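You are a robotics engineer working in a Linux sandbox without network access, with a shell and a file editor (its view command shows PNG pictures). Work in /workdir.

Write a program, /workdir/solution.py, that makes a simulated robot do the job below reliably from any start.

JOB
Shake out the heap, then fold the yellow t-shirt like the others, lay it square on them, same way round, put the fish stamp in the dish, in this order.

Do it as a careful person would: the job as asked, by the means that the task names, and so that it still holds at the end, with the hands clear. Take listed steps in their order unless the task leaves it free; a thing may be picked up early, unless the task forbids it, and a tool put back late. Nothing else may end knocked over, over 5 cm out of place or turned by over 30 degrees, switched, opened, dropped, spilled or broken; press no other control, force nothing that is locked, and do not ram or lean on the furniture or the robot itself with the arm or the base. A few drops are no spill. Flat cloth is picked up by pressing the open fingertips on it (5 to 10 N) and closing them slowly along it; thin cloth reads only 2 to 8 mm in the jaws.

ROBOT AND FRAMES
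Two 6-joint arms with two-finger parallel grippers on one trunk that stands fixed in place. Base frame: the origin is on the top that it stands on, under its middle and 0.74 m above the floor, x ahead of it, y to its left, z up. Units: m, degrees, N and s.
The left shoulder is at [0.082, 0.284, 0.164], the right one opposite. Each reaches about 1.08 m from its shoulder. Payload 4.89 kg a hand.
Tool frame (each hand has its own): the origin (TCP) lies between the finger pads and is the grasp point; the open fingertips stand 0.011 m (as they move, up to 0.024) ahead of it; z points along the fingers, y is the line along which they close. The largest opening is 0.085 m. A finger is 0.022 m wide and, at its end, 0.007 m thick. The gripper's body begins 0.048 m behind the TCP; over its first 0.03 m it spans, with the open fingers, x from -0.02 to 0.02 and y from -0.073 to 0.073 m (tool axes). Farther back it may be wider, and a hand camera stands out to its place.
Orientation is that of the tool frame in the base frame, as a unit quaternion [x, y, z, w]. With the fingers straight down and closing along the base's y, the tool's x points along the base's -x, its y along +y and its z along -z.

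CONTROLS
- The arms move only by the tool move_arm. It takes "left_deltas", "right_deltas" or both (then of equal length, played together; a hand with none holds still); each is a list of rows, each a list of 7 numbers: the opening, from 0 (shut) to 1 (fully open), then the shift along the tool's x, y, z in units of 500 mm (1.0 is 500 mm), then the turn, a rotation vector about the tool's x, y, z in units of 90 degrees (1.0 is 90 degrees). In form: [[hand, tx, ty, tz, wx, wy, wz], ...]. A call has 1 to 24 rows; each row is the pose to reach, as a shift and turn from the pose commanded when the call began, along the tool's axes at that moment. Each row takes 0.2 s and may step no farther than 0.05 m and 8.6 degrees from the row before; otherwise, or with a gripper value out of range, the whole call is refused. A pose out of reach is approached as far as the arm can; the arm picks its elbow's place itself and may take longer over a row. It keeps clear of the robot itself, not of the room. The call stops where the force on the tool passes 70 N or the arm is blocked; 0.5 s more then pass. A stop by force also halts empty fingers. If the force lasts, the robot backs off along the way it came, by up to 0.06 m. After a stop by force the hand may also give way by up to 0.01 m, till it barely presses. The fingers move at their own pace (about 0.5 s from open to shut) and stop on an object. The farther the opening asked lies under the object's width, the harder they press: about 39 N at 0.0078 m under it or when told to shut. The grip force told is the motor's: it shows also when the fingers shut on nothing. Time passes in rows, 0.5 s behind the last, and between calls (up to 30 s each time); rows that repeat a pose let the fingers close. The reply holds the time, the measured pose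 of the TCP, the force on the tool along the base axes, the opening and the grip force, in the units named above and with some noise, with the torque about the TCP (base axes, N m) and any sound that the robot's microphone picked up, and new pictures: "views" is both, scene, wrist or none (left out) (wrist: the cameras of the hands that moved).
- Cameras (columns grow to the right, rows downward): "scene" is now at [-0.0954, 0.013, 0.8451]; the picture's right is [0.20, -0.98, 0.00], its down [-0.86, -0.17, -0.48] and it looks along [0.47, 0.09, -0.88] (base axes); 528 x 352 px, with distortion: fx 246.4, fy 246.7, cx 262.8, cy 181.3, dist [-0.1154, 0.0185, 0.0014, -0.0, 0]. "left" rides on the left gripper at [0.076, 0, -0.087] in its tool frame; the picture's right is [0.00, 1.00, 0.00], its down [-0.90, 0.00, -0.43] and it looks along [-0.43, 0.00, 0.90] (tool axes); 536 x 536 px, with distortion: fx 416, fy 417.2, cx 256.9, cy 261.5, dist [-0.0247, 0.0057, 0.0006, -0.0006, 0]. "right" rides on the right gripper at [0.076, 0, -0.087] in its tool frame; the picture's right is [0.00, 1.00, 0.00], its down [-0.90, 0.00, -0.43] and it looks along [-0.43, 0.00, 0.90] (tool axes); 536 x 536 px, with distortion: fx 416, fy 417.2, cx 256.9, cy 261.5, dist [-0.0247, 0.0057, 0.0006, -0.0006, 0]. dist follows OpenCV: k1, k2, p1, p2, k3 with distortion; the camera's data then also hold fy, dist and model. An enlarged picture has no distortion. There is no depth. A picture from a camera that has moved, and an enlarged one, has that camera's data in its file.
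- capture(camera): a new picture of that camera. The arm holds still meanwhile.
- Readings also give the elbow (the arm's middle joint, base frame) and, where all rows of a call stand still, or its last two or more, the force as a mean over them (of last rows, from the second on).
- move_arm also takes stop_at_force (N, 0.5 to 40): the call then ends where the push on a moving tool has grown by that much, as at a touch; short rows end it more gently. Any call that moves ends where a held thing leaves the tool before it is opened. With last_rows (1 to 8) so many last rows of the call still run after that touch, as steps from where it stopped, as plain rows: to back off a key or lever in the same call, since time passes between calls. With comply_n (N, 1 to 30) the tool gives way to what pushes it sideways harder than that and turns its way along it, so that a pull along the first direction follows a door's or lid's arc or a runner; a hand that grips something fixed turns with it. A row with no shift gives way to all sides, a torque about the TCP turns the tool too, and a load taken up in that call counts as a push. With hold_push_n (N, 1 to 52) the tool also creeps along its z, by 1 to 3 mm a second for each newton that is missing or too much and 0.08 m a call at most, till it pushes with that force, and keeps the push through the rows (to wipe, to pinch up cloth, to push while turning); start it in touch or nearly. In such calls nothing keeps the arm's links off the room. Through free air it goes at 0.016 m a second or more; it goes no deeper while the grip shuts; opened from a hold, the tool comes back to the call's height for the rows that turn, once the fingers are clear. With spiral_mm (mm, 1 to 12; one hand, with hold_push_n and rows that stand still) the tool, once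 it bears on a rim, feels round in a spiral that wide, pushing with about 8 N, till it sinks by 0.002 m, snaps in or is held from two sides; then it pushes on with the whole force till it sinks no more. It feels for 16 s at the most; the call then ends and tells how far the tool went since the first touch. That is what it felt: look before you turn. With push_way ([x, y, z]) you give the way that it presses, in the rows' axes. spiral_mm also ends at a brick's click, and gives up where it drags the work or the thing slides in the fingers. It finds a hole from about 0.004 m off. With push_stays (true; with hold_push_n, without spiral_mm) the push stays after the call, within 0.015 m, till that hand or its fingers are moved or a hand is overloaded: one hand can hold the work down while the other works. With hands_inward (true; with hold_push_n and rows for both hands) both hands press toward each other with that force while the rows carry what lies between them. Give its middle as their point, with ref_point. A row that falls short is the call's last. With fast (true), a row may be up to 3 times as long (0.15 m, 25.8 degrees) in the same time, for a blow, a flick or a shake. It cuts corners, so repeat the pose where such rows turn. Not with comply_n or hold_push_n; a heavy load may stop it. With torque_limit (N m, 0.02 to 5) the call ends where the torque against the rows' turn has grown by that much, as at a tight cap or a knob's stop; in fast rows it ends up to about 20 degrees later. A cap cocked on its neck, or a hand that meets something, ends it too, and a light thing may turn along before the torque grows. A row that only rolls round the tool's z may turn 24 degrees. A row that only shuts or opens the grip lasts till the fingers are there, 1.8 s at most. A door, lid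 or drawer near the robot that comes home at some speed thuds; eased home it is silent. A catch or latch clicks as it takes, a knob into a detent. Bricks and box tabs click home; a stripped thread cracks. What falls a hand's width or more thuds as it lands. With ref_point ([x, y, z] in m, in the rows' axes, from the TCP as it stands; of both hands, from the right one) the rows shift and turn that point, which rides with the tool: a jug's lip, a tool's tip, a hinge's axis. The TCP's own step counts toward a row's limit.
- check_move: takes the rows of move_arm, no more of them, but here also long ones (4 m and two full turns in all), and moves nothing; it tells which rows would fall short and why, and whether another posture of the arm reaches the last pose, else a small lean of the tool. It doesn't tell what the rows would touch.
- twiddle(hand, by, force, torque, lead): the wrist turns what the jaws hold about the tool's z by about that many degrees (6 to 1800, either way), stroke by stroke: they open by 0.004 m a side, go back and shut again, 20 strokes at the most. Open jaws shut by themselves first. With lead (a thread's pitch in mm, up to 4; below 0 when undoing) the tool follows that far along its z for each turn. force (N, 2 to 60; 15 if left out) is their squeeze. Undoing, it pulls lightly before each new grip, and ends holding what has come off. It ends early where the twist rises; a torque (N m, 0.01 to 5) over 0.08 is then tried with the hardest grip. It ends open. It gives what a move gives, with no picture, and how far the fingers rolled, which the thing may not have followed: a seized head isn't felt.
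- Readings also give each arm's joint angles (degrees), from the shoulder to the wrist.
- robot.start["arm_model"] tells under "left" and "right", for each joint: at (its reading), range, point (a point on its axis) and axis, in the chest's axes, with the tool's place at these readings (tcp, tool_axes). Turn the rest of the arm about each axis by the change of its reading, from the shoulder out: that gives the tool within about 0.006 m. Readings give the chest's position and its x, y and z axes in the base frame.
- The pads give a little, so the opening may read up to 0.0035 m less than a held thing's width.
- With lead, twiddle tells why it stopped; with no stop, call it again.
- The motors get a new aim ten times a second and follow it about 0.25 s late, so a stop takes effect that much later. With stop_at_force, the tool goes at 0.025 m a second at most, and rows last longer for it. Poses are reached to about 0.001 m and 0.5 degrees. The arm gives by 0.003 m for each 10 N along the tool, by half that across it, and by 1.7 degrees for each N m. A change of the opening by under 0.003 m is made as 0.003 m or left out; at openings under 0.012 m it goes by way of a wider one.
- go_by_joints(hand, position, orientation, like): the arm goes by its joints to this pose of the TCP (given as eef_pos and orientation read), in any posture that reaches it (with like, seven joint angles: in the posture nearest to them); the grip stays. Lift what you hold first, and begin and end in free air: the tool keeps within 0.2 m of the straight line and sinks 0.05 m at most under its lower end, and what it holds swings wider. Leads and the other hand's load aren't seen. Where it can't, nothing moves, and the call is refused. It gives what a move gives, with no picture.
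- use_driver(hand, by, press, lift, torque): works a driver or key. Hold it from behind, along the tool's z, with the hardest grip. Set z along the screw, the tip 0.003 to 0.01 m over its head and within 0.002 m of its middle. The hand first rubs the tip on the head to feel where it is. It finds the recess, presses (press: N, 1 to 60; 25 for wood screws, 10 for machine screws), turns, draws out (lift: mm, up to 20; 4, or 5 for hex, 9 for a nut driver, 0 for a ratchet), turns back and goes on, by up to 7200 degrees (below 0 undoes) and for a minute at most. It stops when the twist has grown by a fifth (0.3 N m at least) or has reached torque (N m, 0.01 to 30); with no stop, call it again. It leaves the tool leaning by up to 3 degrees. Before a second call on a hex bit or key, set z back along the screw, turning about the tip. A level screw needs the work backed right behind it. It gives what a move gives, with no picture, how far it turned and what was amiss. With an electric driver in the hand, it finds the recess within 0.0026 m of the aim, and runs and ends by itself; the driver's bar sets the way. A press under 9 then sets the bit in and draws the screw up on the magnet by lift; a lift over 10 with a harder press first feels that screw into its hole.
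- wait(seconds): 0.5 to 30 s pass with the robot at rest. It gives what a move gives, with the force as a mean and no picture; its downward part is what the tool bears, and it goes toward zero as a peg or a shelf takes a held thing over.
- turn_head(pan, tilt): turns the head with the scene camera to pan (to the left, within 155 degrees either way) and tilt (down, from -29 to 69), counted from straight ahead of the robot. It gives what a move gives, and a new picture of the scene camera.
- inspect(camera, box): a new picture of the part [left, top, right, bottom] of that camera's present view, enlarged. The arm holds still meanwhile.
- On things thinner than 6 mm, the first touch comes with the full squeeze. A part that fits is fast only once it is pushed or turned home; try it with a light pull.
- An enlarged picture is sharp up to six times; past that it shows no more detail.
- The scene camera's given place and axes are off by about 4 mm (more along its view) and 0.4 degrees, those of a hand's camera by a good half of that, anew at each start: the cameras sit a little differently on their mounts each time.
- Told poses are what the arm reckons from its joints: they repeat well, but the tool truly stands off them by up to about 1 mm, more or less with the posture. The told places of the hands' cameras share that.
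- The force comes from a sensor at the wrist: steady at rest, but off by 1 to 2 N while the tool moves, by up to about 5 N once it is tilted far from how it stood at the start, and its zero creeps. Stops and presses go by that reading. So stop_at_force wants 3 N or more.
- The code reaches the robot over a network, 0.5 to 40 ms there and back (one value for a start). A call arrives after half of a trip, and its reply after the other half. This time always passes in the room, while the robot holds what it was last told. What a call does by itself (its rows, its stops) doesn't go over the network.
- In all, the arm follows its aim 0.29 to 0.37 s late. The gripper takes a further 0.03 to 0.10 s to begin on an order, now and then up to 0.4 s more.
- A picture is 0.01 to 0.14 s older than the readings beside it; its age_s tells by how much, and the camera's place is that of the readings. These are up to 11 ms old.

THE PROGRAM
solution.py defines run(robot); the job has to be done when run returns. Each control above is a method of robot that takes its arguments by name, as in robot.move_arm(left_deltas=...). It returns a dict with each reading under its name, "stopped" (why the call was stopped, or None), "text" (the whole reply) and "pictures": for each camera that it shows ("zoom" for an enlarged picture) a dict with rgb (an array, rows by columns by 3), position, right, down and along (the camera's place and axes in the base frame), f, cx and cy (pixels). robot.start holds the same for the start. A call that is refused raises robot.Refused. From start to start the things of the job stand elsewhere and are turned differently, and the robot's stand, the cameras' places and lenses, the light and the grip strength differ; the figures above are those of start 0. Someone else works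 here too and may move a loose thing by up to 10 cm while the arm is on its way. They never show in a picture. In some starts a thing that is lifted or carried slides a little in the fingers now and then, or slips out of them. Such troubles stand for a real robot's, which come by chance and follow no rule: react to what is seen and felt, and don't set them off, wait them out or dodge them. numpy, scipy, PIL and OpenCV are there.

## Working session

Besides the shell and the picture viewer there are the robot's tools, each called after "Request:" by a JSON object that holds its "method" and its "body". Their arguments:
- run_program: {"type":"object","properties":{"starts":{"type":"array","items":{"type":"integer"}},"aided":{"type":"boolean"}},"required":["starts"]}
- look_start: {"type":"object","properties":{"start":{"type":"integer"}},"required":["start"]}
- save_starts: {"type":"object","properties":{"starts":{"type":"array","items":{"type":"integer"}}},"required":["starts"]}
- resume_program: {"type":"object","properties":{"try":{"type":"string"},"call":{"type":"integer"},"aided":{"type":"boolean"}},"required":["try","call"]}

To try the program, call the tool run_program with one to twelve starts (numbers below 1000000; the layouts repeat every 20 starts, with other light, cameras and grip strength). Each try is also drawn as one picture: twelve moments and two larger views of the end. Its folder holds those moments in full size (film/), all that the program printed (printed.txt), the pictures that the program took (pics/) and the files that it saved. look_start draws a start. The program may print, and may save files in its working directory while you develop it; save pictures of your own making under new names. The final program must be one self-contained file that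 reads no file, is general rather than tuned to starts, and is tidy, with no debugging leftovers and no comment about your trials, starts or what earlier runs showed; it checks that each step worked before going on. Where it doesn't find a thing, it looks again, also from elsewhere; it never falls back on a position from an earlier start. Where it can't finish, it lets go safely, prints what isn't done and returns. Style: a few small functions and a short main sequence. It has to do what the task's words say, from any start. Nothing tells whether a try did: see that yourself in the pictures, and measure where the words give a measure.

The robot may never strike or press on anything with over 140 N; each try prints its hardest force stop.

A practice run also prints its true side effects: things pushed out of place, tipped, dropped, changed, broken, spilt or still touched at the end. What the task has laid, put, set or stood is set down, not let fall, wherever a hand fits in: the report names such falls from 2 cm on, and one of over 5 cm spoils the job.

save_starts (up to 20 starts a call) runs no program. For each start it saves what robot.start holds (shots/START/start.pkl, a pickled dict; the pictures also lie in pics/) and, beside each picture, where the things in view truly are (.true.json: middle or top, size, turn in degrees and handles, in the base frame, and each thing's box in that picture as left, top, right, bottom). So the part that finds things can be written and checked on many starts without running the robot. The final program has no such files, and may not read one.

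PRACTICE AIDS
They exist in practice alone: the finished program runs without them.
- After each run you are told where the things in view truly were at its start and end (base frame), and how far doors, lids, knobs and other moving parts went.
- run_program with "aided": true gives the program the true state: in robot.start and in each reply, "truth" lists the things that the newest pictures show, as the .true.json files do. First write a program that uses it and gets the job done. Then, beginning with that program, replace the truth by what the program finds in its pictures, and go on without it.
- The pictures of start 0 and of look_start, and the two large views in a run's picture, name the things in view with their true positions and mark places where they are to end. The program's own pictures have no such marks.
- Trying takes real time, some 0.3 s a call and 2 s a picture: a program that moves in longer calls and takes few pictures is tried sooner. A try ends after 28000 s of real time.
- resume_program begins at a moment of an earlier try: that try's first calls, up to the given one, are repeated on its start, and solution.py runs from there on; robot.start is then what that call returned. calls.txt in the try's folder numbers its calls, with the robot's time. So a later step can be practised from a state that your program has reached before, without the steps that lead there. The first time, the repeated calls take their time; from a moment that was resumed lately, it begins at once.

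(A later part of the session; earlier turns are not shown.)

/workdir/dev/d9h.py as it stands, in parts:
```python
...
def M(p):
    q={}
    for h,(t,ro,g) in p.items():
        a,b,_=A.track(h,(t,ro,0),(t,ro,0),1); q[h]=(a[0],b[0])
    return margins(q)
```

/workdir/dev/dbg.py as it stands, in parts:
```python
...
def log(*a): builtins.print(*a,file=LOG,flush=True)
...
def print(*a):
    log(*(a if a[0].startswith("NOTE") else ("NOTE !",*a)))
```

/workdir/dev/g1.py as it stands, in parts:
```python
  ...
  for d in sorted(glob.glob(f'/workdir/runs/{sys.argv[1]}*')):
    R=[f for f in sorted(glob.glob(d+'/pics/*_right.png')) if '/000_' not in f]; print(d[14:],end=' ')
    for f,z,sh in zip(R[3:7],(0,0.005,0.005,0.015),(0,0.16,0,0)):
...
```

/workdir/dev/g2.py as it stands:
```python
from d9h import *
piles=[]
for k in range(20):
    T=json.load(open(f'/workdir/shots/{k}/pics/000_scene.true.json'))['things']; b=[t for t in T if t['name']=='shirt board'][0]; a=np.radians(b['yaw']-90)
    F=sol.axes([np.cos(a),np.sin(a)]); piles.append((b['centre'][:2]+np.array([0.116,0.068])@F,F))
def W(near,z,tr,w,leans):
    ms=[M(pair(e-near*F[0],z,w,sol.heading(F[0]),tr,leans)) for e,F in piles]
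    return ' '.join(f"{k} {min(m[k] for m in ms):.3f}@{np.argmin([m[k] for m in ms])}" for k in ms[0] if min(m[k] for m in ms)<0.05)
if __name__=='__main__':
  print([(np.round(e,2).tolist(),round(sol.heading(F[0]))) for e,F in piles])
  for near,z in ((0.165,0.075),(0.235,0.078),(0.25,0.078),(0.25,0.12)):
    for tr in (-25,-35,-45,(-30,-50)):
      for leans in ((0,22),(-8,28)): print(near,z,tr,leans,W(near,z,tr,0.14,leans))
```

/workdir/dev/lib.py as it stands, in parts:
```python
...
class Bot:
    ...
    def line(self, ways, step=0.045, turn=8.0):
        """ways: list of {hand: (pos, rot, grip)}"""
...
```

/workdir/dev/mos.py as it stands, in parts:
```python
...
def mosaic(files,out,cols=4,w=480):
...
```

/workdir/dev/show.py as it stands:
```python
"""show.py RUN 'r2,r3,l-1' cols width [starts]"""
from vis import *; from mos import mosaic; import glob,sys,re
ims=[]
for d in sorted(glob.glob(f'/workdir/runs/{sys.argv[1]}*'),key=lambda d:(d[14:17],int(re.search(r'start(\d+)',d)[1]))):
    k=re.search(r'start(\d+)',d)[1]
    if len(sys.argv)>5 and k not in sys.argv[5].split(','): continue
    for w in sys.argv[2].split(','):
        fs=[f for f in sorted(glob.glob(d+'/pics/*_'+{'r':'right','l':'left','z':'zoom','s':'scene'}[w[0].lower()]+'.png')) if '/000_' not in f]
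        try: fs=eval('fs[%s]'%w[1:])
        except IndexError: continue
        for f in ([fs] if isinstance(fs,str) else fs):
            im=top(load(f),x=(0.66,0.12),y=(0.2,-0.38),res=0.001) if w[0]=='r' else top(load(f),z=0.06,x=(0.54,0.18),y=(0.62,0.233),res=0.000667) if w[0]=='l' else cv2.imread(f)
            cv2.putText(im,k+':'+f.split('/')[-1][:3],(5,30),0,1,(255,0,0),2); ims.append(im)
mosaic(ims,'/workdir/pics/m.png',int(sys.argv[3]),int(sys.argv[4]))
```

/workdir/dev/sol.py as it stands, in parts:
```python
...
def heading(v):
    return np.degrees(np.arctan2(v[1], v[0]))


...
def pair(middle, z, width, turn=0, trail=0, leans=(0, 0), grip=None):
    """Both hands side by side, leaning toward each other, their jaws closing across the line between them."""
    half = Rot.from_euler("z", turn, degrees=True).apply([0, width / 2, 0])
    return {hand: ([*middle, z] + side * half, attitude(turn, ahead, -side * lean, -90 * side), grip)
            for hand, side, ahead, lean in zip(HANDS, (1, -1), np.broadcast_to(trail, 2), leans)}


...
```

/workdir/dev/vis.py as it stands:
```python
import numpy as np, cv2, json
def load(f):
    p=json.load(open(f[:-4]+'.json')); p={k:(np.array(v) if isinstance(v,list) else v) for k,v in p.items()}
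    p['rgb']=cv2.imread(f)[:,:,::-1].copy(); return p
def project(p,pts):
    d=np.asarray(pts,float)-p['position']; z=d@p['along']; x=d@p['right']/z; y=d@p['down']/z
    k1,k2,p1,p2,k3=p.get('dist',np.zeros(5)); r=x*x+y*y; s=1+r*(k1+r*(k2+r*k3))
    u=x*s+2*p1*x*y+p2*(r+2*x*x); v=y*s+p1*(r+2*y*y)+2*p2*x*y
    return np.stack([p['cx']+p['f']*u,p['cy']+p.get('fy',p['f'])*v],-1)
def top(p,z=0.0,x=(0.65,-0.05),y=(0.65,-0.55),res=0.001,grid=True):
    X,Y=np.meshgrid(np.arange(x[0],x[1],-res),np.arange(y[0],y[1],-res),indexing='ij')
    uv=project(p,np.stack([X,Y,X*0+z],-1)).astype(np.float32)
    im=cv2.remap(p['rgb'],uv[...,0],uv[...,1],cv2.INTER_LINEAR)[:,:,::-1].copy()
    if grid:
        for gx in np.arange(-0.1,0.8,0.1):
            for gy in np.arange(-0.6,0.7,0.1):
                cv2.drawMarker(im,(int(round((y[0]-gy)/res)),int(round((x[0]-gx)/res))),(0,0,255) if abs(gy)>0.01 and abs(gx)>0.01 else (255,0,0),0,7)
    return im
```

View /workdir/pics/m.png

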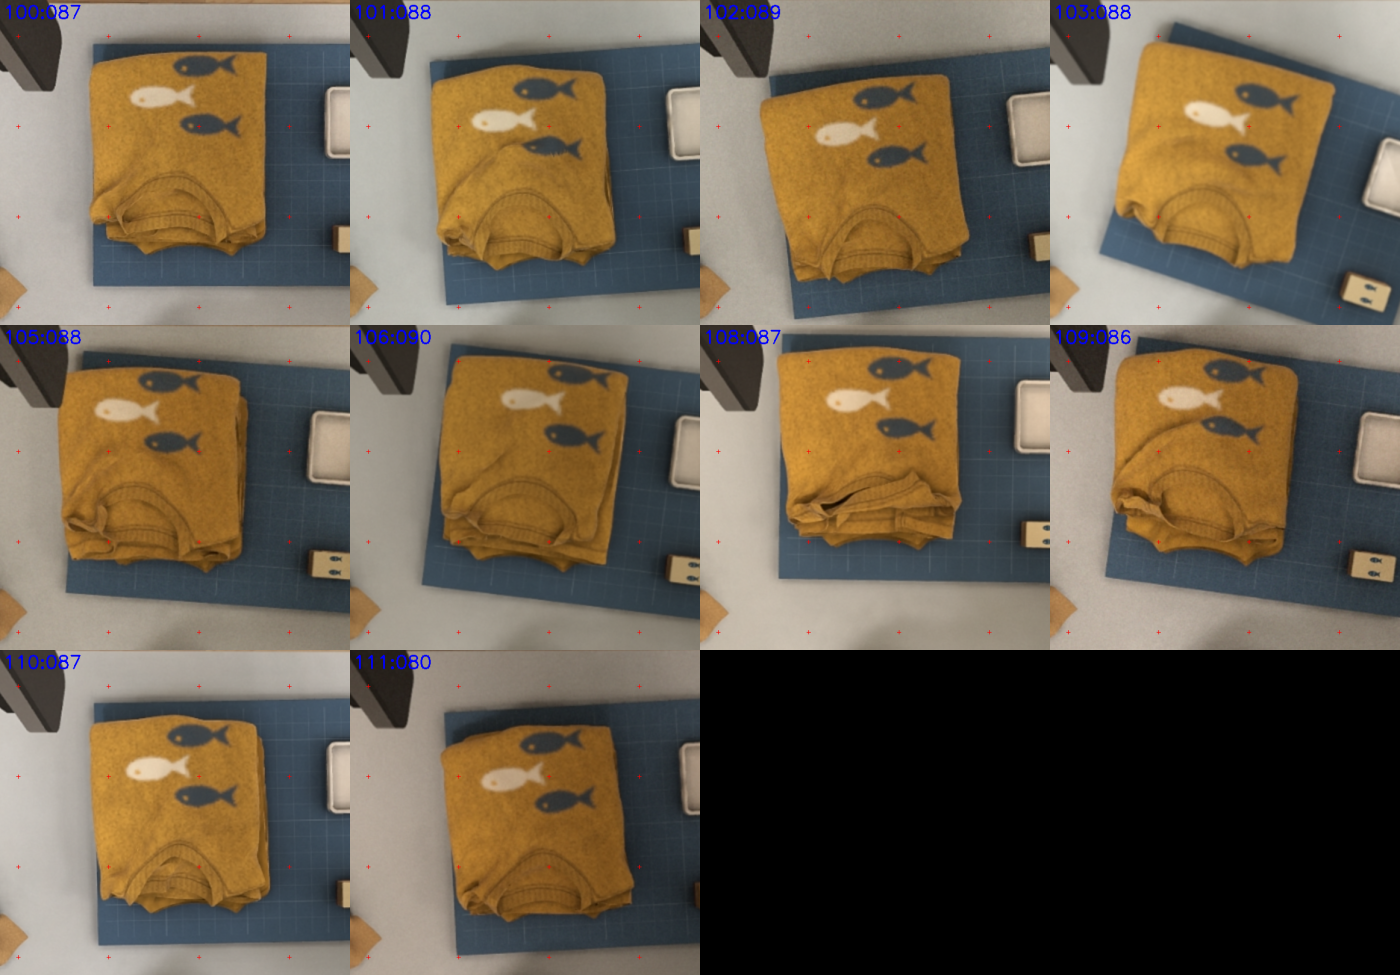

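```bash
cd /workdir; for r in 004_start0 005_start0 006_start0 007_start0 009_start0 010_start0 011_start0 012_start0 013_start0; do echo "== $r: $(grep '^def ' runs/$r/solution.py | sed 's/def //; s/(.*//' | tr '\n' ' ' | cut -c1-600 | sed 's/.*pinch//')"; done; grep -n -A22 "^def stack" dev/sol_tuck.py | cut -c1-170; grep -h -A1 "^def stack\|^def tuck\|^def place\|^def onto" runs/0{04,05,06,07,09,10,11,12}_start0/solution.py | cut -c1-200
```

```text
== 004_start0: down rep run 
== 005_start0:  run 
== 006_start0:  pair project scene_zoom release run 
== 007_start0: 2 letgo run 
== 009_start0:  let_go pixels warmth patches survey find_cloth hull find_hem print_faces_robot shake spread lay_flat shirt_frame tuck find_pile stack find_room fold_shirt finish run log run vary 
== 010_start0:  let_go pixels warmth patches survey find_cloth hull find_hem print_faces_robot shake spread lay_flat side_line fold_over fold_side strip_frame fold_in_half find_pile stack find_room fold_shirt run log run vary 
== 011_start0:  let_go pixels warmth patches survey find_cloth hull find_hem print_faces_robot shake spread lay_flat shirt_frame fold_over fold_side fold_in_half find_pile stack find_room fold_shirt run log run vary 
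== 012_start0:  let_go pixels warmth patches warmth_map survey find_cloth hull find_hem print_faces_robot shake spread lay_flat shirt_frame fold_over fold_side fold_in_half find_pile stack find_room fold_shirt find_box find_stamp find_dish find_stamp_and_dish over move_stamp put_stamp run log run probe vary 
== 013_start0:  let_go pixels warmth patches warmth_map survey find_cloth hull find_hem print_faces_robot shake spread lay_flat shirt_frame fold_over fold_side fold_in_half find_pile stack find_room fold_shirt find_box find_stamp find_dish find_stamp_and_dish over move_stamp put_stamp run log run probe vary 
305:def stack(arms, cloth, collar, frame, end, goal):
306-    """Lift the strip by its middle, so that it hangs folded in half, and lay it on the pile, collar first."""
307-    sides = span((cloth - collar) @ frame.T, 0.232) + [CROSS_IN, -CROSS_IN]
308-    right, left = (collar + [0.232, v] @ frame for v in sides)
309-    pinch(arms, pair_at(left, right, leans=(22, 33)), 0.55)
310-    width, turn = sides[1] - sides[0], heading(goal[0])
311-
312-    def before(far, z, trail):
313-        return pair(end - far * goal[0], z, width, turn, trail, LEANS)
314-    arms.go(arms.shifted((0, 0, 0.3)), pair((0.45, 0.15), 0.32, width, -20, -20, (22, 33)), before(0.15, 0.31, -45), before(RUN, 0.29, -55))
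315-    check_hold(arms)
316-    arms.go(before(RUN, 0.26, -55), before(0.13, 0.16, -45), before(0.06, 0.09, -40), before(0.02, 0.062, -40), step=0.025)
317-    check_hold(arms)
318-    let_go(arms)
319-
320-
321-def find_room(arms):
322-    """The table's far edge (x) and the board's near border (y)."""
323-    board = patches(survey(arms, "left", 0.009) < -0.1)
324-    if not board:
325-        raise Failed("the board is not in view")
326-    floor = (survey(arms, "right") > 0.14)[:, 100:300].mean(1) > 0.9
327-    return GRID[floor.argmax(), 0, 0], board[0][:, 1].min()
def tuck(arms, cloth, collar, frame, side):
    """Lift the shirt along a fold line, so that its side and sleeve fall under, and set the fold down again."""
--
def stack(arms, cloth, collar, frame, end, goal):
    """Lift the strip by its middle, so that it hangs folded in half, and lay it on the pile, collar first."""
--
def stack(arms, cloth, end, goal):
    """Lift the folded shirt by all layers of its shoulders and lay it on the pile, the folded end first."""
--
def stack(arms, cloth, end, goal):
    """Lift the folded shirt by all layers of its shoulders and turn it over onto the pile, the folded end first."""
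--
def stack(arms, cloth, end, goal):
    """Lift the folded shirt by all layers of its shoulders and turn it over onto the pile, the folded end first."""
```

```bash
cd /workdir; grep -n -A32 "^def run" runs/007_start0/solution.py | tail -22 | cut -c1-260; python3 dev/show.py 022 'r6,l2' 6 250 100,104,105,106,107,108,109,102
```

```text
153-    b.go({h:([p[0],p[1]+(0.08 if h=="left" else -0.08),0.25],r,0.5) for h,(p,r) in spots.items()})
154-    pinch2(b,spots); rep(b,"grip")
155-    Y=-0.06
156-    b.go({h:(b.pos[h]+[0,0,0.15],None,None) for h in HANDS},pair(0.55,Y,0.38,0.40),pair(0.64,Y,0.33,0.42),pair(0.62,Y,0.15,0.42),pair(0.5,Y,0.06,0.42,trail=-20),pair(0.26,Y,0.04,0.42,trail=-30)); rep(b,"laid")
157-    STAGE[0]=1
158-    letgo(b); scene_zoom(b,TABLE); rep(b,"A")
159-    t=b.truth(); c=np.array(t["own_corners"]); ks=sorted((0,1),key=lambda k:-c[k][1]); L,R=map(xy,c[ks])
160-    u=(L-R); u/=np.linalg.norm(u); n=np.array([-u[1],u[0],0])
161-    ins=[0.004,0.012][v%2]
162-    pinch2(b,hold(L-0.012*u+ins*n,R+0.012*u+ins*n)); rep(b,"hem")
163-    w=0.285; front=mid[1]<-0.105
164-    b.go(pair(0.42,Y,0.25,w),pair(0.40,Y,0.46,w)); rep(b,"up")
165-    scene_zoom(b,[[0.4,y,z] for y in (-0.33,0.17) for z in (0,0.5)])
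166-    s=1 if front else -1; X=0.40; ln=(0,0)
167-    P=lambda y,z,tr,**k: pair(X,y,z,w,90*s,-s*tr,**k)
168-    b.go(pair(0.45,-0.07,0.46,w,45*s,-s*25),P(-0.2,0.46,50),P(-0.34,0.44,60))
169-    sp=[0.045,0.045,0.1][v%3]
170-    b.go(P(-0.27,0.38,60),P(-0.08,0.2,45) if v%3 else P(-0.11,0.2,45),P(0.05,0.06,20),P(0.11,0.035,8,step=0.03),step=sp,fast=sp>0.05,turn=8 if sp<0.05 else 15); rep(b,"laid2")
171-    STAGE[0]=2
172-    letgo(b); scene_zoom(b,TABLE); rep(b,"B")
173-    t=b.truth(); c=np.array(t["own_corners"]); hem=xy(c[:2].mean(0)); neck=xy(t["neck"])
174-    a=hem-neck; a/=np.linalg.norm(a); n=np.array([a[1],-a[0],0])
```

View /workdir/pics/m.png

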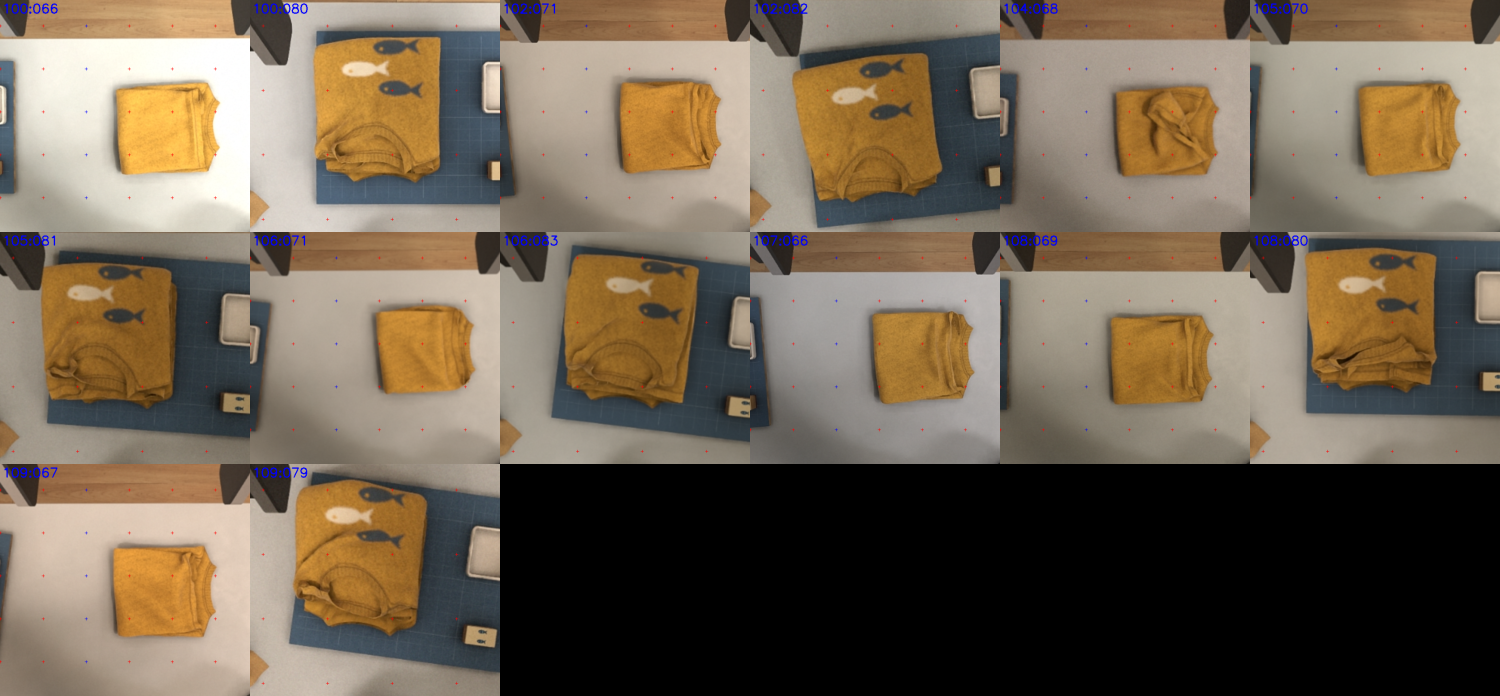

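```bash
cd /workdir/dev; cat d9h.py; cat > g3.py <<'E'
from g2 import *
for near,z in ((0.17,0.07),(0.225,0.09)):
  for tr in (-10,-20,-30,(-10,-30),(-30,-10),(-25,10),(-25,30)):
    print(near,z,tr,end=': ')
    for leans in ((-4,27),(10,27),(25,27),(10,15),(25,15),(25,0),(40,0),(25,40),(40,40)):
        ms=[M(pair(e-near*F[0],z,0.155,sol.heading(F[0]),tr,leans)) for e,F in [piles[k] for k in (0,2,3,7,8,9,14)]]
        k=min(ms[0],key=lambda k:min(m[k] for m in ms)); print(leans,f"{k[:2]}{min(m[k] for m in ms)*1000:.0f}",end=' ')
    print()
E
python3 g3.py
```

```text
import sys; sys.path.insert(0,'/workdir/dev')
from d7 import *; import itertools
from sol import pair
r=D(0,lambda:[]); A=sol.Arms(r)
def M(p):
    q={}
    for h,(t,ro,g) in p.items():
        a,b,_=A.track(h,(t,ro,0),(t,ro,0),1); q[h]=(a[0],b[0])
    return margins(q)

0.17 0.07 -10: (-4, 27) ar6 (10, 27) ar-18 (25, 27) ar-26 (10, 15) ar-16 (25, 15) ar-29 (25, 0) ar-26 (40, 0) ar-35 (25, 40) ar-21 (40, 40) ar-28 
0.17 0.07 -20: (-4, 27) ar28 (10, 27) ar7 (25, 27) ar-6 (10, 15) ar13 (25, 15) ar-3 (25, 0) ar4 (40, 0) ar-9 (25, 40) ar-5 (40, 40) ar-9 
0.17 0.07 -30: (-4, 27) ar55 (10, 27) ar34 (25, 27) ar18 (10, 15) ar42 (25, 15) ar23 (25, 0) re25 (40, 0) ar16 (25, 40) ar14 (40, 40) ar7 
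0.17 0.07 (-10, -30): (-4, 27) ar37 (10, 27) ar14 (25, 27) ar4 (10, 15) ar18 (25, 15) ar5 (25, 0) ar9 (40, 0) ar1 (25, 40) ar4 (40, 40) ar-2 
0.17 0.07 (-30, -10): (-4, 27) ar24 (10, 27) ar3 (25, 27) ar-14 (10, 15) ar10 (25, 15) ar-10 (25, 0) ar-4 (40, 0) ar-18 (25, 40) ar-13 (40, 40) ar-17 
0.17 0.07 (-25, 10): (-4, 27) ar-7 (10, 27) ar-28 (25, 27) ar-43 (10, 15) ar-24 (25, 15) ar-44 (25, 0) ar-40 (40, 0) ar-52 (25, 40) ar-31 (40, 40) ar-32 
0.17 0.07 (-25, 30): (-4, 27) ar-75 (10, 27) ar-79 (25, 27) ar-75 (10, 15) ar-84 (25, 15) ar-73 (25, 0) ar-84 (40, 0) ar-80 (25, 40) ar-66 (40, 40) ar-71 
0.225 0.09 -10: (-4, 27) ar-52 (10, 27) ar-62 (25, 27) ar-60 (10, 15) ar-62 (25, 15) ar-51 (25, 0) ar-61 (40, 0) ar-56 (25, 40) ar-80 (40, 40) ar-80 
0.225 0.09 -20: (-4, 27) ar-30 (10, 27) ar-53 (25, 27) ar-48 (10, 15) ar-45 (25, 15) ar-54 (25, 0) ar-50 (40, 0) ar-55 (25, 40) ar-60 (40, 40) ar-71 
0.225 0.09 -30: (-4, 27) ar-11 (10, 27) ar-32 (25, 27) ar-42 (10, 15) ar-22 (25, 15) ar-38 (25, 0) ar-30 (40, 0) ar-42 (25, 40) ar-40 (40, 40) ar-51 
0.225 0.09 (-10, -30): (-4, 27) ar-22 (10, 27) ar-42 (25, 27) ar-45 (10, 15) ar-39 (25, 15) ar-40 (25, 0) ar-46 (40, 0) ar-45 (25, 40) ar-61 (40, 40) ar-63 
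0.225 0.09 (-30, -10): (-4, 27) ar-40 (10, 27) ar-61 (25, 27) ar-63 (10, 15) ar-48 (25, 15) ar-62 (25, 0) ar-56 (40, 0) ar-58 (25, 40) ar-52 (40, 40) ar-66 
0.225 0.09 (-25, 10): (-4, 27) ar-67 (10, 27) ar-80 (25, 27) ar-70 (10, 15) ar-76 (25, 15) ar-72 (25, 0) ar-82 (40, 0) ar-82 (25, 40) ar-75 (40, 40) ar-77 
0.225 0.09 (-25, 30): (-4, 27) ar-80 (10, 27) ar-83 (25, 27) ar-71 (10, 15) ar-81 (25, 15) ar-74 (25, 0) ar-83 (40, 0) ar-79 (25, 40) ar-90 (40, 40) ar-83 
```

```bash
cd /workdir; sed -n 47,56p runs/022_start104/log.txt | sed 's/F\[[^]]*\]//g' | cut -c1-260; cat > dev/w3.py <<'E'
import glob,re,sys
for f in sorted(glob.glob(f'/workdir/runs/{sys.argv[1]}*/log.txt')):
    L=[l for l in open(f) if ' g' in l and '|' in l]; seq=[]; out=[]
    for l in L:
        g=re.findall(r' g([\d.]+)/(\d+)',l)
        if l.split()[1].endswith('pinch') and float(g[0][0])<12: seq.append(g); name=l.split()[1].split('/')[-2][:3]
        elif seq:
            for k in (0,1):
                s=[x[k] for x in seq]
                if len(s)>1 and int(s[1][1])<13: out.append(name+' '+'>'.join('/'.join(x) for x in s+[g[k]]))
            seq=[]
    print(f.split('/')[-2][-3:],' | '.join(out))
E
python3 dev/w3.py 022; grep -h "stack/pinch" runs/022*/log.txt | grep -v "g[2-8][0-9]\." | sed 's/TRUE.*//' | cut -d'|' -f2-
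```

```text
43 fold_in_half/fold_over/pinch  t118.5 r1200 |[0.4213, 0.1277, 0.0459]  g41.5/0 |[0.2687, 0.1334, 0.0449]  g43.2/0 TRUE [[0.312, 0.125, 0.021], [0.374, 0.118, 0.015], [0.38, -0.178, 0.009], [0.366, -0.186, 0.025]] [0.359, -0.292, 0.002] 0.57 0.045
44 fold_in_half/fold_over/pinch  t125.6 r1281 |[0.4216, 0.1144, 0.0281]  g4.8/6 |[0.2682, 0.1205, 0.0282]  g3.6/11 TRUE [[0.31, 0.131, 0.023], [0.378, 0.115, 0.019], [0.378, -0.175, 0.009], [0.365, -0.181, 0.025]] [0.358, -0.289, 0.003] 0.56 0.045
45 fold_in_half/fold_over/pinch  t126.7 r1296 |[0.4211, 0.1143, 0.0289]  g4.8/6 |[0.2681, 0.1196, 0.0284]  g2.9/41 TRUE [[0.31, 0.13, 0.024], [0.377, 0.115, 0.019], [0.378, -0.175, 0.009], [0.365, -0.181, 0.025]] [0.358, -0.289, 0.003] 0.56 0.045
46 fold_in_half/fold_over/pinch  t127.8 r1310 |[0.4207, 0.1141, 0.029]  g4.8/6 |[0.2681, 0.1196, 0.0284]  g2.9/41 TRUE [[0.31, 0.13, 0.024], [0.377, 0.115, 0.019], [0.378, -0.175, 0.009], [0.365, -0.181, 0.025]] [0.358, -0.289, 0.003] 0.56 0.045
47 fold_in_half/fold_over/pinch  t128.9 r1324 |[0.4205, 0.114, 0.029]  g4.8/6 |[0.268, 0.1196, 0.0284]  g2.9/41 TRUE [[0.31, 0.13, 0.024], [0.377, 0.114, 0.019], [0.378, -0.175, 0.009], [0.365, -0.181, 0.025]] [0.358, -0.289, 0.003] 0.56 0.045
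48 fold_in_half/fold_over  t133.6 r1382 |[0.4347, -0.2452, 0.0443]  g3.2/41 |[0.2886, -0.2559, 0.0443]  g2.9/40 TRUE [[0.32, -0.265, 0.017], [0.392, -0.259, 0.028], [0.378, -0.179, 0.009], [0.372, -0.189, 0.025]] [0.358, -0.29, 0.002] 0.3 0.041
49 fold_in_half/fold_over/let_go  t135.0 r1397 |[0.4407, -0.2461, 0.0978]  g30.0/0 |[0.2932, -0.2605, 0.097]  g30.0/0 TRUE [[0.323, -0.268, 0.006], [0.397, -0.258, 0.027], [0.379, -0.178, 0.009], [0.373, -0.186, 0.024]] [0.358, -0.29, 0.003] 0.3 0.079
50 check_shape/find_cloth/survey  t140.5 r1422 |[0.3688, 0.3806, 0.4234]  g83.3/0 |[0.4267, -0.1005, 0.4928]  g83.3/0 TRUE [[0.323, -0.268, 0.007], [0.371, -0.202, 0.049], [0.377, -0.178, 0.009], [0.376, -0.185, 0.021]] [0.358, -0.29, 0.004] 0.3 0.066
51 check_shape/find_cloth/survey capture tNone r1423 TRUE [[0.323, -0.268, 0.007], [0.371, -0.202, 0.049], [0.377, -0.178, 0.009], [0.376, -0.185, 0.021]] [0.358, -0.29, 0.004] 0.3 0.066
NOTE [0.226 0.196 0.19  0.199]
100 lay 7.2/4>2.7/12>2.3/26>2.3/26 | sta 7.2/12>6.8/11>6.8/11>6.8/11>4.9/26
101 lay 3.6/6>3.6/5>3.6/4>2.4/36>2.4/36 | fol 4.5/5>3.9/5>3.9/4>3.3/36>3.3/36
102 fol 6.5/3>2.4/10>2.0/20>2.0/20 | fol 4.8/4>4.4/4>4.4/3>4.4/3>4.1/2
103 spr 4.0/6>3.6/5>3.6/6>3.6/5>3.2/4
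104 fol 4.8/6>4.8/6>4.8/6>4.8/6>3.2/41 | spr 4.3/10>4.3/8>4.3/8>4.3/8>3.6/5
105 lay 3.9/4>3.6/3>2.4/25>2.4/24 | fol 7.5/4>3.3/9>3.6/3>3.6/3>3.6/2
106 spr 5.3/3>4.8/2>4.8/3>4.8/3>2.7/20 | lay 6.7/4>2.1/7>1.7/20>1.7/20
107 fol 4.8/8>4.8/6>4.5/5>4.5/6>4.5/4 | fol 4.5/9>4.5/8>4.5/9>4.5/9>3.6/6 | spr 4.8/6>4.8/6>4.8/6>4.5/5>4.5/5
108 spr 5.3/5>5.3/4>5.3/4>5.3/4>4.8/3 | lay 6.8/4>2.9/12>2.4/24>2.4/24
109 lay 7.6/3>2.0/7>1.6/25>1.6/25
110 fol 6.0/4>5.6/4>6.0/4>6.0/4>2.9/23
111 
[0.4546, -0.249, 0.0292] F[-0.3, -1.7, 6.9] g6.8/13 |[0.2923, -0.2603, 0.0302] F[-0.9, -3.5, 20.8] g7.2/12 
[0.4546, -0.249, 0.0292] F[-0.1, -1.6, 7.1] g6.8/13 |[0.292, -0.2605, 0.0307] F[0.9, -1.5, 13.0] g6.8/11 
[0.454, -0.2487, 0.0302] F[-0.2, -1.9, 2.9] g6.5/13 |[0.292, -0.2602, 0.0307] F[0.9, -2.9, 13.0] g6.8/11 
[0.4541, -0.2487, 0.0302] F[-0.5, -1.9, 2.9] g6.5/12 |[0.292, -0.2602, 0.0306] F[0.5, -2.7, 13.4] g6.8/11 
[0.4355, -0.2486, 0.0302] F[0.1, -3.9, 11.3] g7.2/28 |[0.282, -0.252, 0.0297] F[-0.4, -3.2, 18.0] g6.3/22 
[0.4553, -0.2501, 0.0312] F[0.0, 0.0, 14.6] g9.5/19 |[0.2997, -0.2631, 0.0303] F[0.3, -0.4, 19.7] g7.7/13 
[0.4649, -0.2642, 0.0291] F[0.9, -1.9, 16.7] g7.6/18 |[0.3017, -0.2799, 0.0295] F[1.3, -1.9, 18.5] g6.5/15 
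[0.4431, -0.2473, 0.0283] F[2.6, -1.6, 11.4] g7.6/7 |[0.2859, -0.2521, 0.0303] F[1.6, -1.3, 20.6] g7.9/12 
[0.4428, -0.2465, 0.029] F[1.4, -1.6, 8.0] g4.0/41 |[0.2856, -0.2516, 0.0309] F[3.1, -0.3, 12.9] g6.0/24 
[0.4435, -0.2472, 0.0283] F[1.9, -1.5, 11.4] g4.0/40 |[0.2855, -0.2516, 0.031] F[3.0, -0.3, 12.9] g6.0/22 
[0.443, -0.2474, 0.0279] F[1.9, -1.8, 10.9] g6.5/7 |[0.2855, -0.2516, 0.031] F[2.8, -0.5, 13.2] g6.0/24 
[0.4423, -0.2464, 0.028] F[2.1, -0.3, 5.5] g4.3/31 |[0.2855, -0.2516, 0.031] F[3.1, -0.2, 13.2] g6.0/23 
[0.4521, -0.2293, 0.0311] F[1.5, -4.1, 13.8] g8.4/22 |[0.2953, -0.2475, 0.0299] F[-0.5, -2.5, 21.1] g5.7/17 
[0.4718, -0.2663, 0.0285] F[-1.8, 1.1, 8.9] g6.1/14 |[0.3231, -0.2742, 0.0301] F[1.1, 0.1, 19.2] g9.2/17 
[0.4611, -0.2594, 0.0298] F[0.8, -1.2, 17.0] g8.4/19 |[0.3024, -0.2794, 0.0307] F[-0.6, -3.7, 18.6] g4.8/6 
[0.4611, -0.2594, 0.0298] F[0.8, -1.0, 16.8] g8.4/18 |[0.3024, -0.2786, 0.0311] F[1.3, -3.6, 12.7] g2.4/36 
[0.4611, -0.2594, 0.0298] F[0.3, -1.1, 16.7] g8.4/18 |[0.3029, -0.2797, 0.03] F[-0.7, -5.4, 17.7] g7.2/11 
[0.4611, -0.2594, 0.0298] F[0.4, -0.9, 16.7] g8.4/18 |[0.3026, -0.2794, 0.0305] F[1.6, -3.5, 9.8] g4.5/27 
[0.4611, -0.2594, 0.0298] F[0.5, -0.9, 16.6] g8.4/18 |[0.3027, -0.2788, 0.0301] F[-0.6, -3.6, 18.7] g4.5/42 
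[0.4534, -0.232, 0.0286] F[-0.6, -1.0, 9.5] g8.4/15 |[0.2974, -0.2405, 0.03] F[-0.2, -3.0, 18.5] g8.4/23 
[0.4536, -0.2406, 0.0286] F[-1.4, -0.8, 11.6] g8.0/15 |[0.2916, -0.2471, 0.0304] F[1.4, -1.1, 21.8] g6.0/18 
[0.4403, -0.2505, 0.0303] F[-0.4, 0.5, 8.4] g9.6/22 |[0.2864, -0.2611, 0.0299] F[0.5, -2.5, 19.7] g7.5/19 
[0.4506, -0.2617, 0.0295] F[2.6, -2.9, 15.1] g7.6/26 |[0.2993, -0.2759, 0.0304] F[-0.6, -4.6, 21.6] g6.5/18 
```

```bash
cd /workdir/dev; cat vis.py mos.py; cat > v1.py <<'E'
from vis import *; from mos import mosaic; import glob,re,sys
ims=[]
for k in sys.argv[2].split(','):
    k,_,n=k.partition(':'); d=f'/workdir/runs/{sys.argv[1]}_start{k}'
    fs=[f for f in sorted(glob.glob(d+'/pics/*_right.png')) if '/000_' not in f]; f=fs[int(n or 6)]
    X,Y,res=(0.52,0.24),(-0.14,-0.36),0.0006
    im=top(load(f),z=0.01,x=X,y=Y,res=res)
    l=[l for l in open(d+'/log.txt') if 'stack/pinch' in l and re.search(r' g\d\.',l)][0]
    for p,lean in zip(re.findall(r'\|(\[[^]]*\])',l),(25,10)):
        x,y,z=eval(p); x-=0.024*np.sin(np.radians(lean)); y+=0.0033
        for dy in (0.004,-0.048): cv2.line(im,(int((Y[0]-y-dy)/res),int((X[0]-x-0.011)/res)),(int((Y[0]-y-dy)/res),int((X[0]-x+0.011)/res)),(255,0,0),2)
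    cv2.putText(im,k,(5,30),0,1,(255,0,0),2); ims.append(im)
mosaic(ims,'/workdir/pics/m.png',4,367)
E
python3 v1.py 022 107,107:7,100,105,108,109,102,103
```

```text
import numpy as np, cv2, json
def load(f):
    p=json.load(open(f[:-4]+'.json')); p={k:(np.array(v) if isinstance(v,list) else v) for k,v in p.items()}
    p['rgb']=cv2.imread(f)[:,:,::-1].copy(); return p
def project(p,pts):
    d=np.asarray(pts,float)-p['position']; z=d@p['along']; x=d@p['right']/z; y=d@p['down']/z
    k1,k2,p1,p2,k3=p.get('dist',np.zeros(5)); r=x*x+y*y; s=1+r*(k1+r*(k2+r*k3))
    u=x*s+2*p1*x*y+p2*(r+2*x*x); v=y*s+p1*(r+2*y*y)+2*p2*x*y
    return np.stack([p['cx']+p['f']*u,p['cy']+p.get('fy',p['f'])*v],-1)
def top(p,z=0.0,x=(0.65,-0.05),y=(0.65,-0.55),res=0.001,grid=True):
    X,Y=np.meshgrid(np.arange(x[0],x[1],-res),np.arange(y[0],y[1],-res),indexing='ij')
    uv=project(p,np.stack([X,Y,X*0+z],-1)).astype(np.float32)
    im=cv2.remap(p['rgb'],uv[...,0],uv[...,1],cv2.INTER_LINEAR)[:,:,::-1].copy()
    if grid:
        for gx in np.arange(-0.1,0.8,0.1):
            for gy in np.arange(-0.6,0.7,0.1):
                cv2.drawMarker(im,(int(round((y[0]-gy)/res)),int(round((x[0]-gx)/res))),(0,0,255) if abs(gy)>0.01 and abs(gx)>0.01 else (255,0,0),0,7)
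    return im
import sys,cv2,numpy as np,glob,os
def mosaic(files,out,cols=4,w=480):
    ims=[]
    for f in files:
        im=cv2.imread(f) if isinstance(f,str) else f
        im=cv2.resize(im,(w,int(im.shape[0]*w/im.shape[1])),interpolation=cv2.INTER_AREA)
        if isinstance(f,str): cv2.putText(im,os.path.basename(f)[:-4],(3,16),0,0.55,(0,0,255),2)
        ims.append(im)
    rows=[]
    for i in range(0,len(ims),cols):
        r=ims[i:i+cols]; h=max(x.shape[0] for x in r)
        r=[np.pad(x,((0,h-x.shape[0]),(0,0),(0,0))) for x in r]+[np.zeros((h,w,3),np.uint8)]*(cols-len(r))
        rows.append(np.hstack(r))
    cv2.imwrite(out,np.vstack(rows))
if __name__=='__main__':
    mosaic(sys.argv[3:],'/workdir/pics/m.png',int(sys.argv[1]),int(sys.argv[2]))
```

View /workdir/pics/m.png

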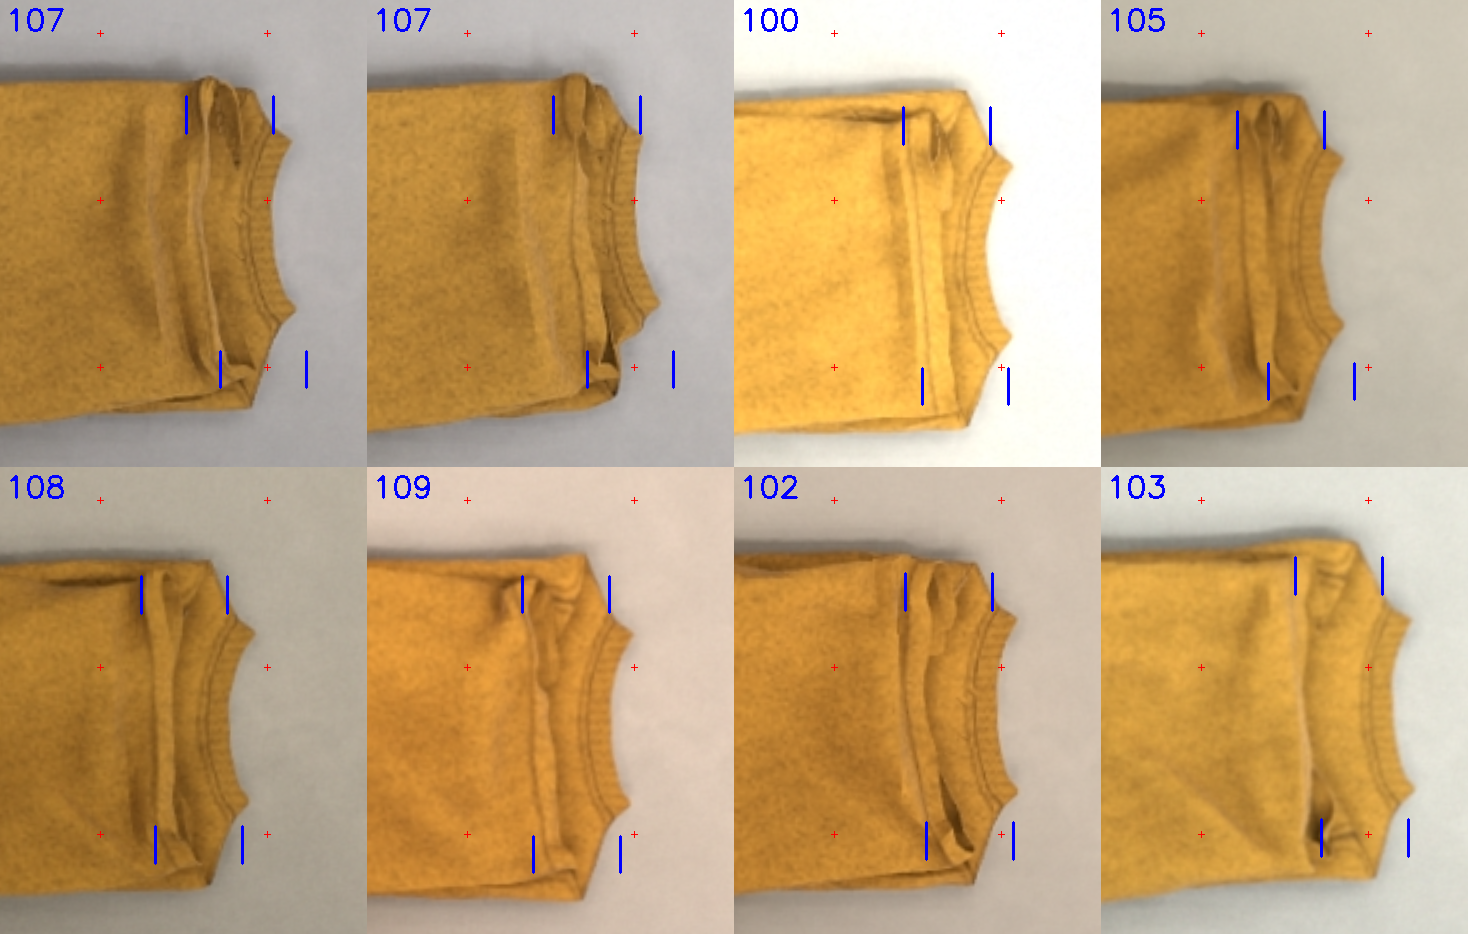

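```bash
cd /workdir/dev; cat > g3.py <<'E'
from g2 import *
def S(ps):
    ms=[M(p) for p in ps]; return ' '.join(f"{k[:2]}{min(m[k] for m in ms)*1000:.0f}" for k in ms[0] if min(m[k] for m in ms)<0.04)
for leans in ((25,-10),(20,-10),(20,-5),(15,-5),(15,-10),(10,-5),(10,0)):
    print(leans,S([pair((x,y),0.002,0.152,-90+t,-8,leans) for x in (0.355,0.39) for y in (-0.23,-0.28) for t in (-3,3)]),end=' | ')
for tr in (-28,-33):
    print('\n',tr,end=': ')
    for leans in ((20,0),(20,5),(15,0),(15,5),(10,0),(10,5),(15,-5),(20,-5)):
        print(leans,S([pair(e-0.174*F[0],0.07,0.152,sol.heading(F[0]),tr,leans) for e,F in piles]),end=' | ')
for tr in (25,15):
    print('\n',tr,end=': ')
    for leans in ((-4,27),(20,5),(15,5),(15,15),(10,5)):
        print(leans,S([pair(e+0.025*F[0],0.26,0.152,sol.heading(F[0]),tr,leans) for e,F in piles]),end=' | ')
E
python3 g3.py
```

```text
(25, -10) re5 | (20, -10) re19 | (20, -5) re19 | (15, -5) re33 | (15, -10) re33 | (10, -5) ar29 | (10, 0) ar27 | 
 -28: (20, 0) re30 ar28 | (20, 5) ar26 | (15, 0) re30 ar35 | (15, 5) ar32 | (10, 0) re30 | (10, 5) ar40 | (15, -5) re6 ar36 | (20, -5) re6 ar29 | 
 -33: (20, 0) re20 | (20, 5) ar39 | (15, 0) re20 | (15, 5)  | (10, 0) re20 | (10, 5)  | (15, -5) re-4 | (20, -5) re-4 | 
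 25: (-4, 27)  | (20, 5) re25 ma33 j640 | (15, 5) re25 ma33 | (15, 15)  | (10, 5) re25 ma33 | 
 15: (-4, 27)  | (20, 5) re-0 | (15, 5) re-0 | (15, 15)  | (10, 5) re-0 | 
```

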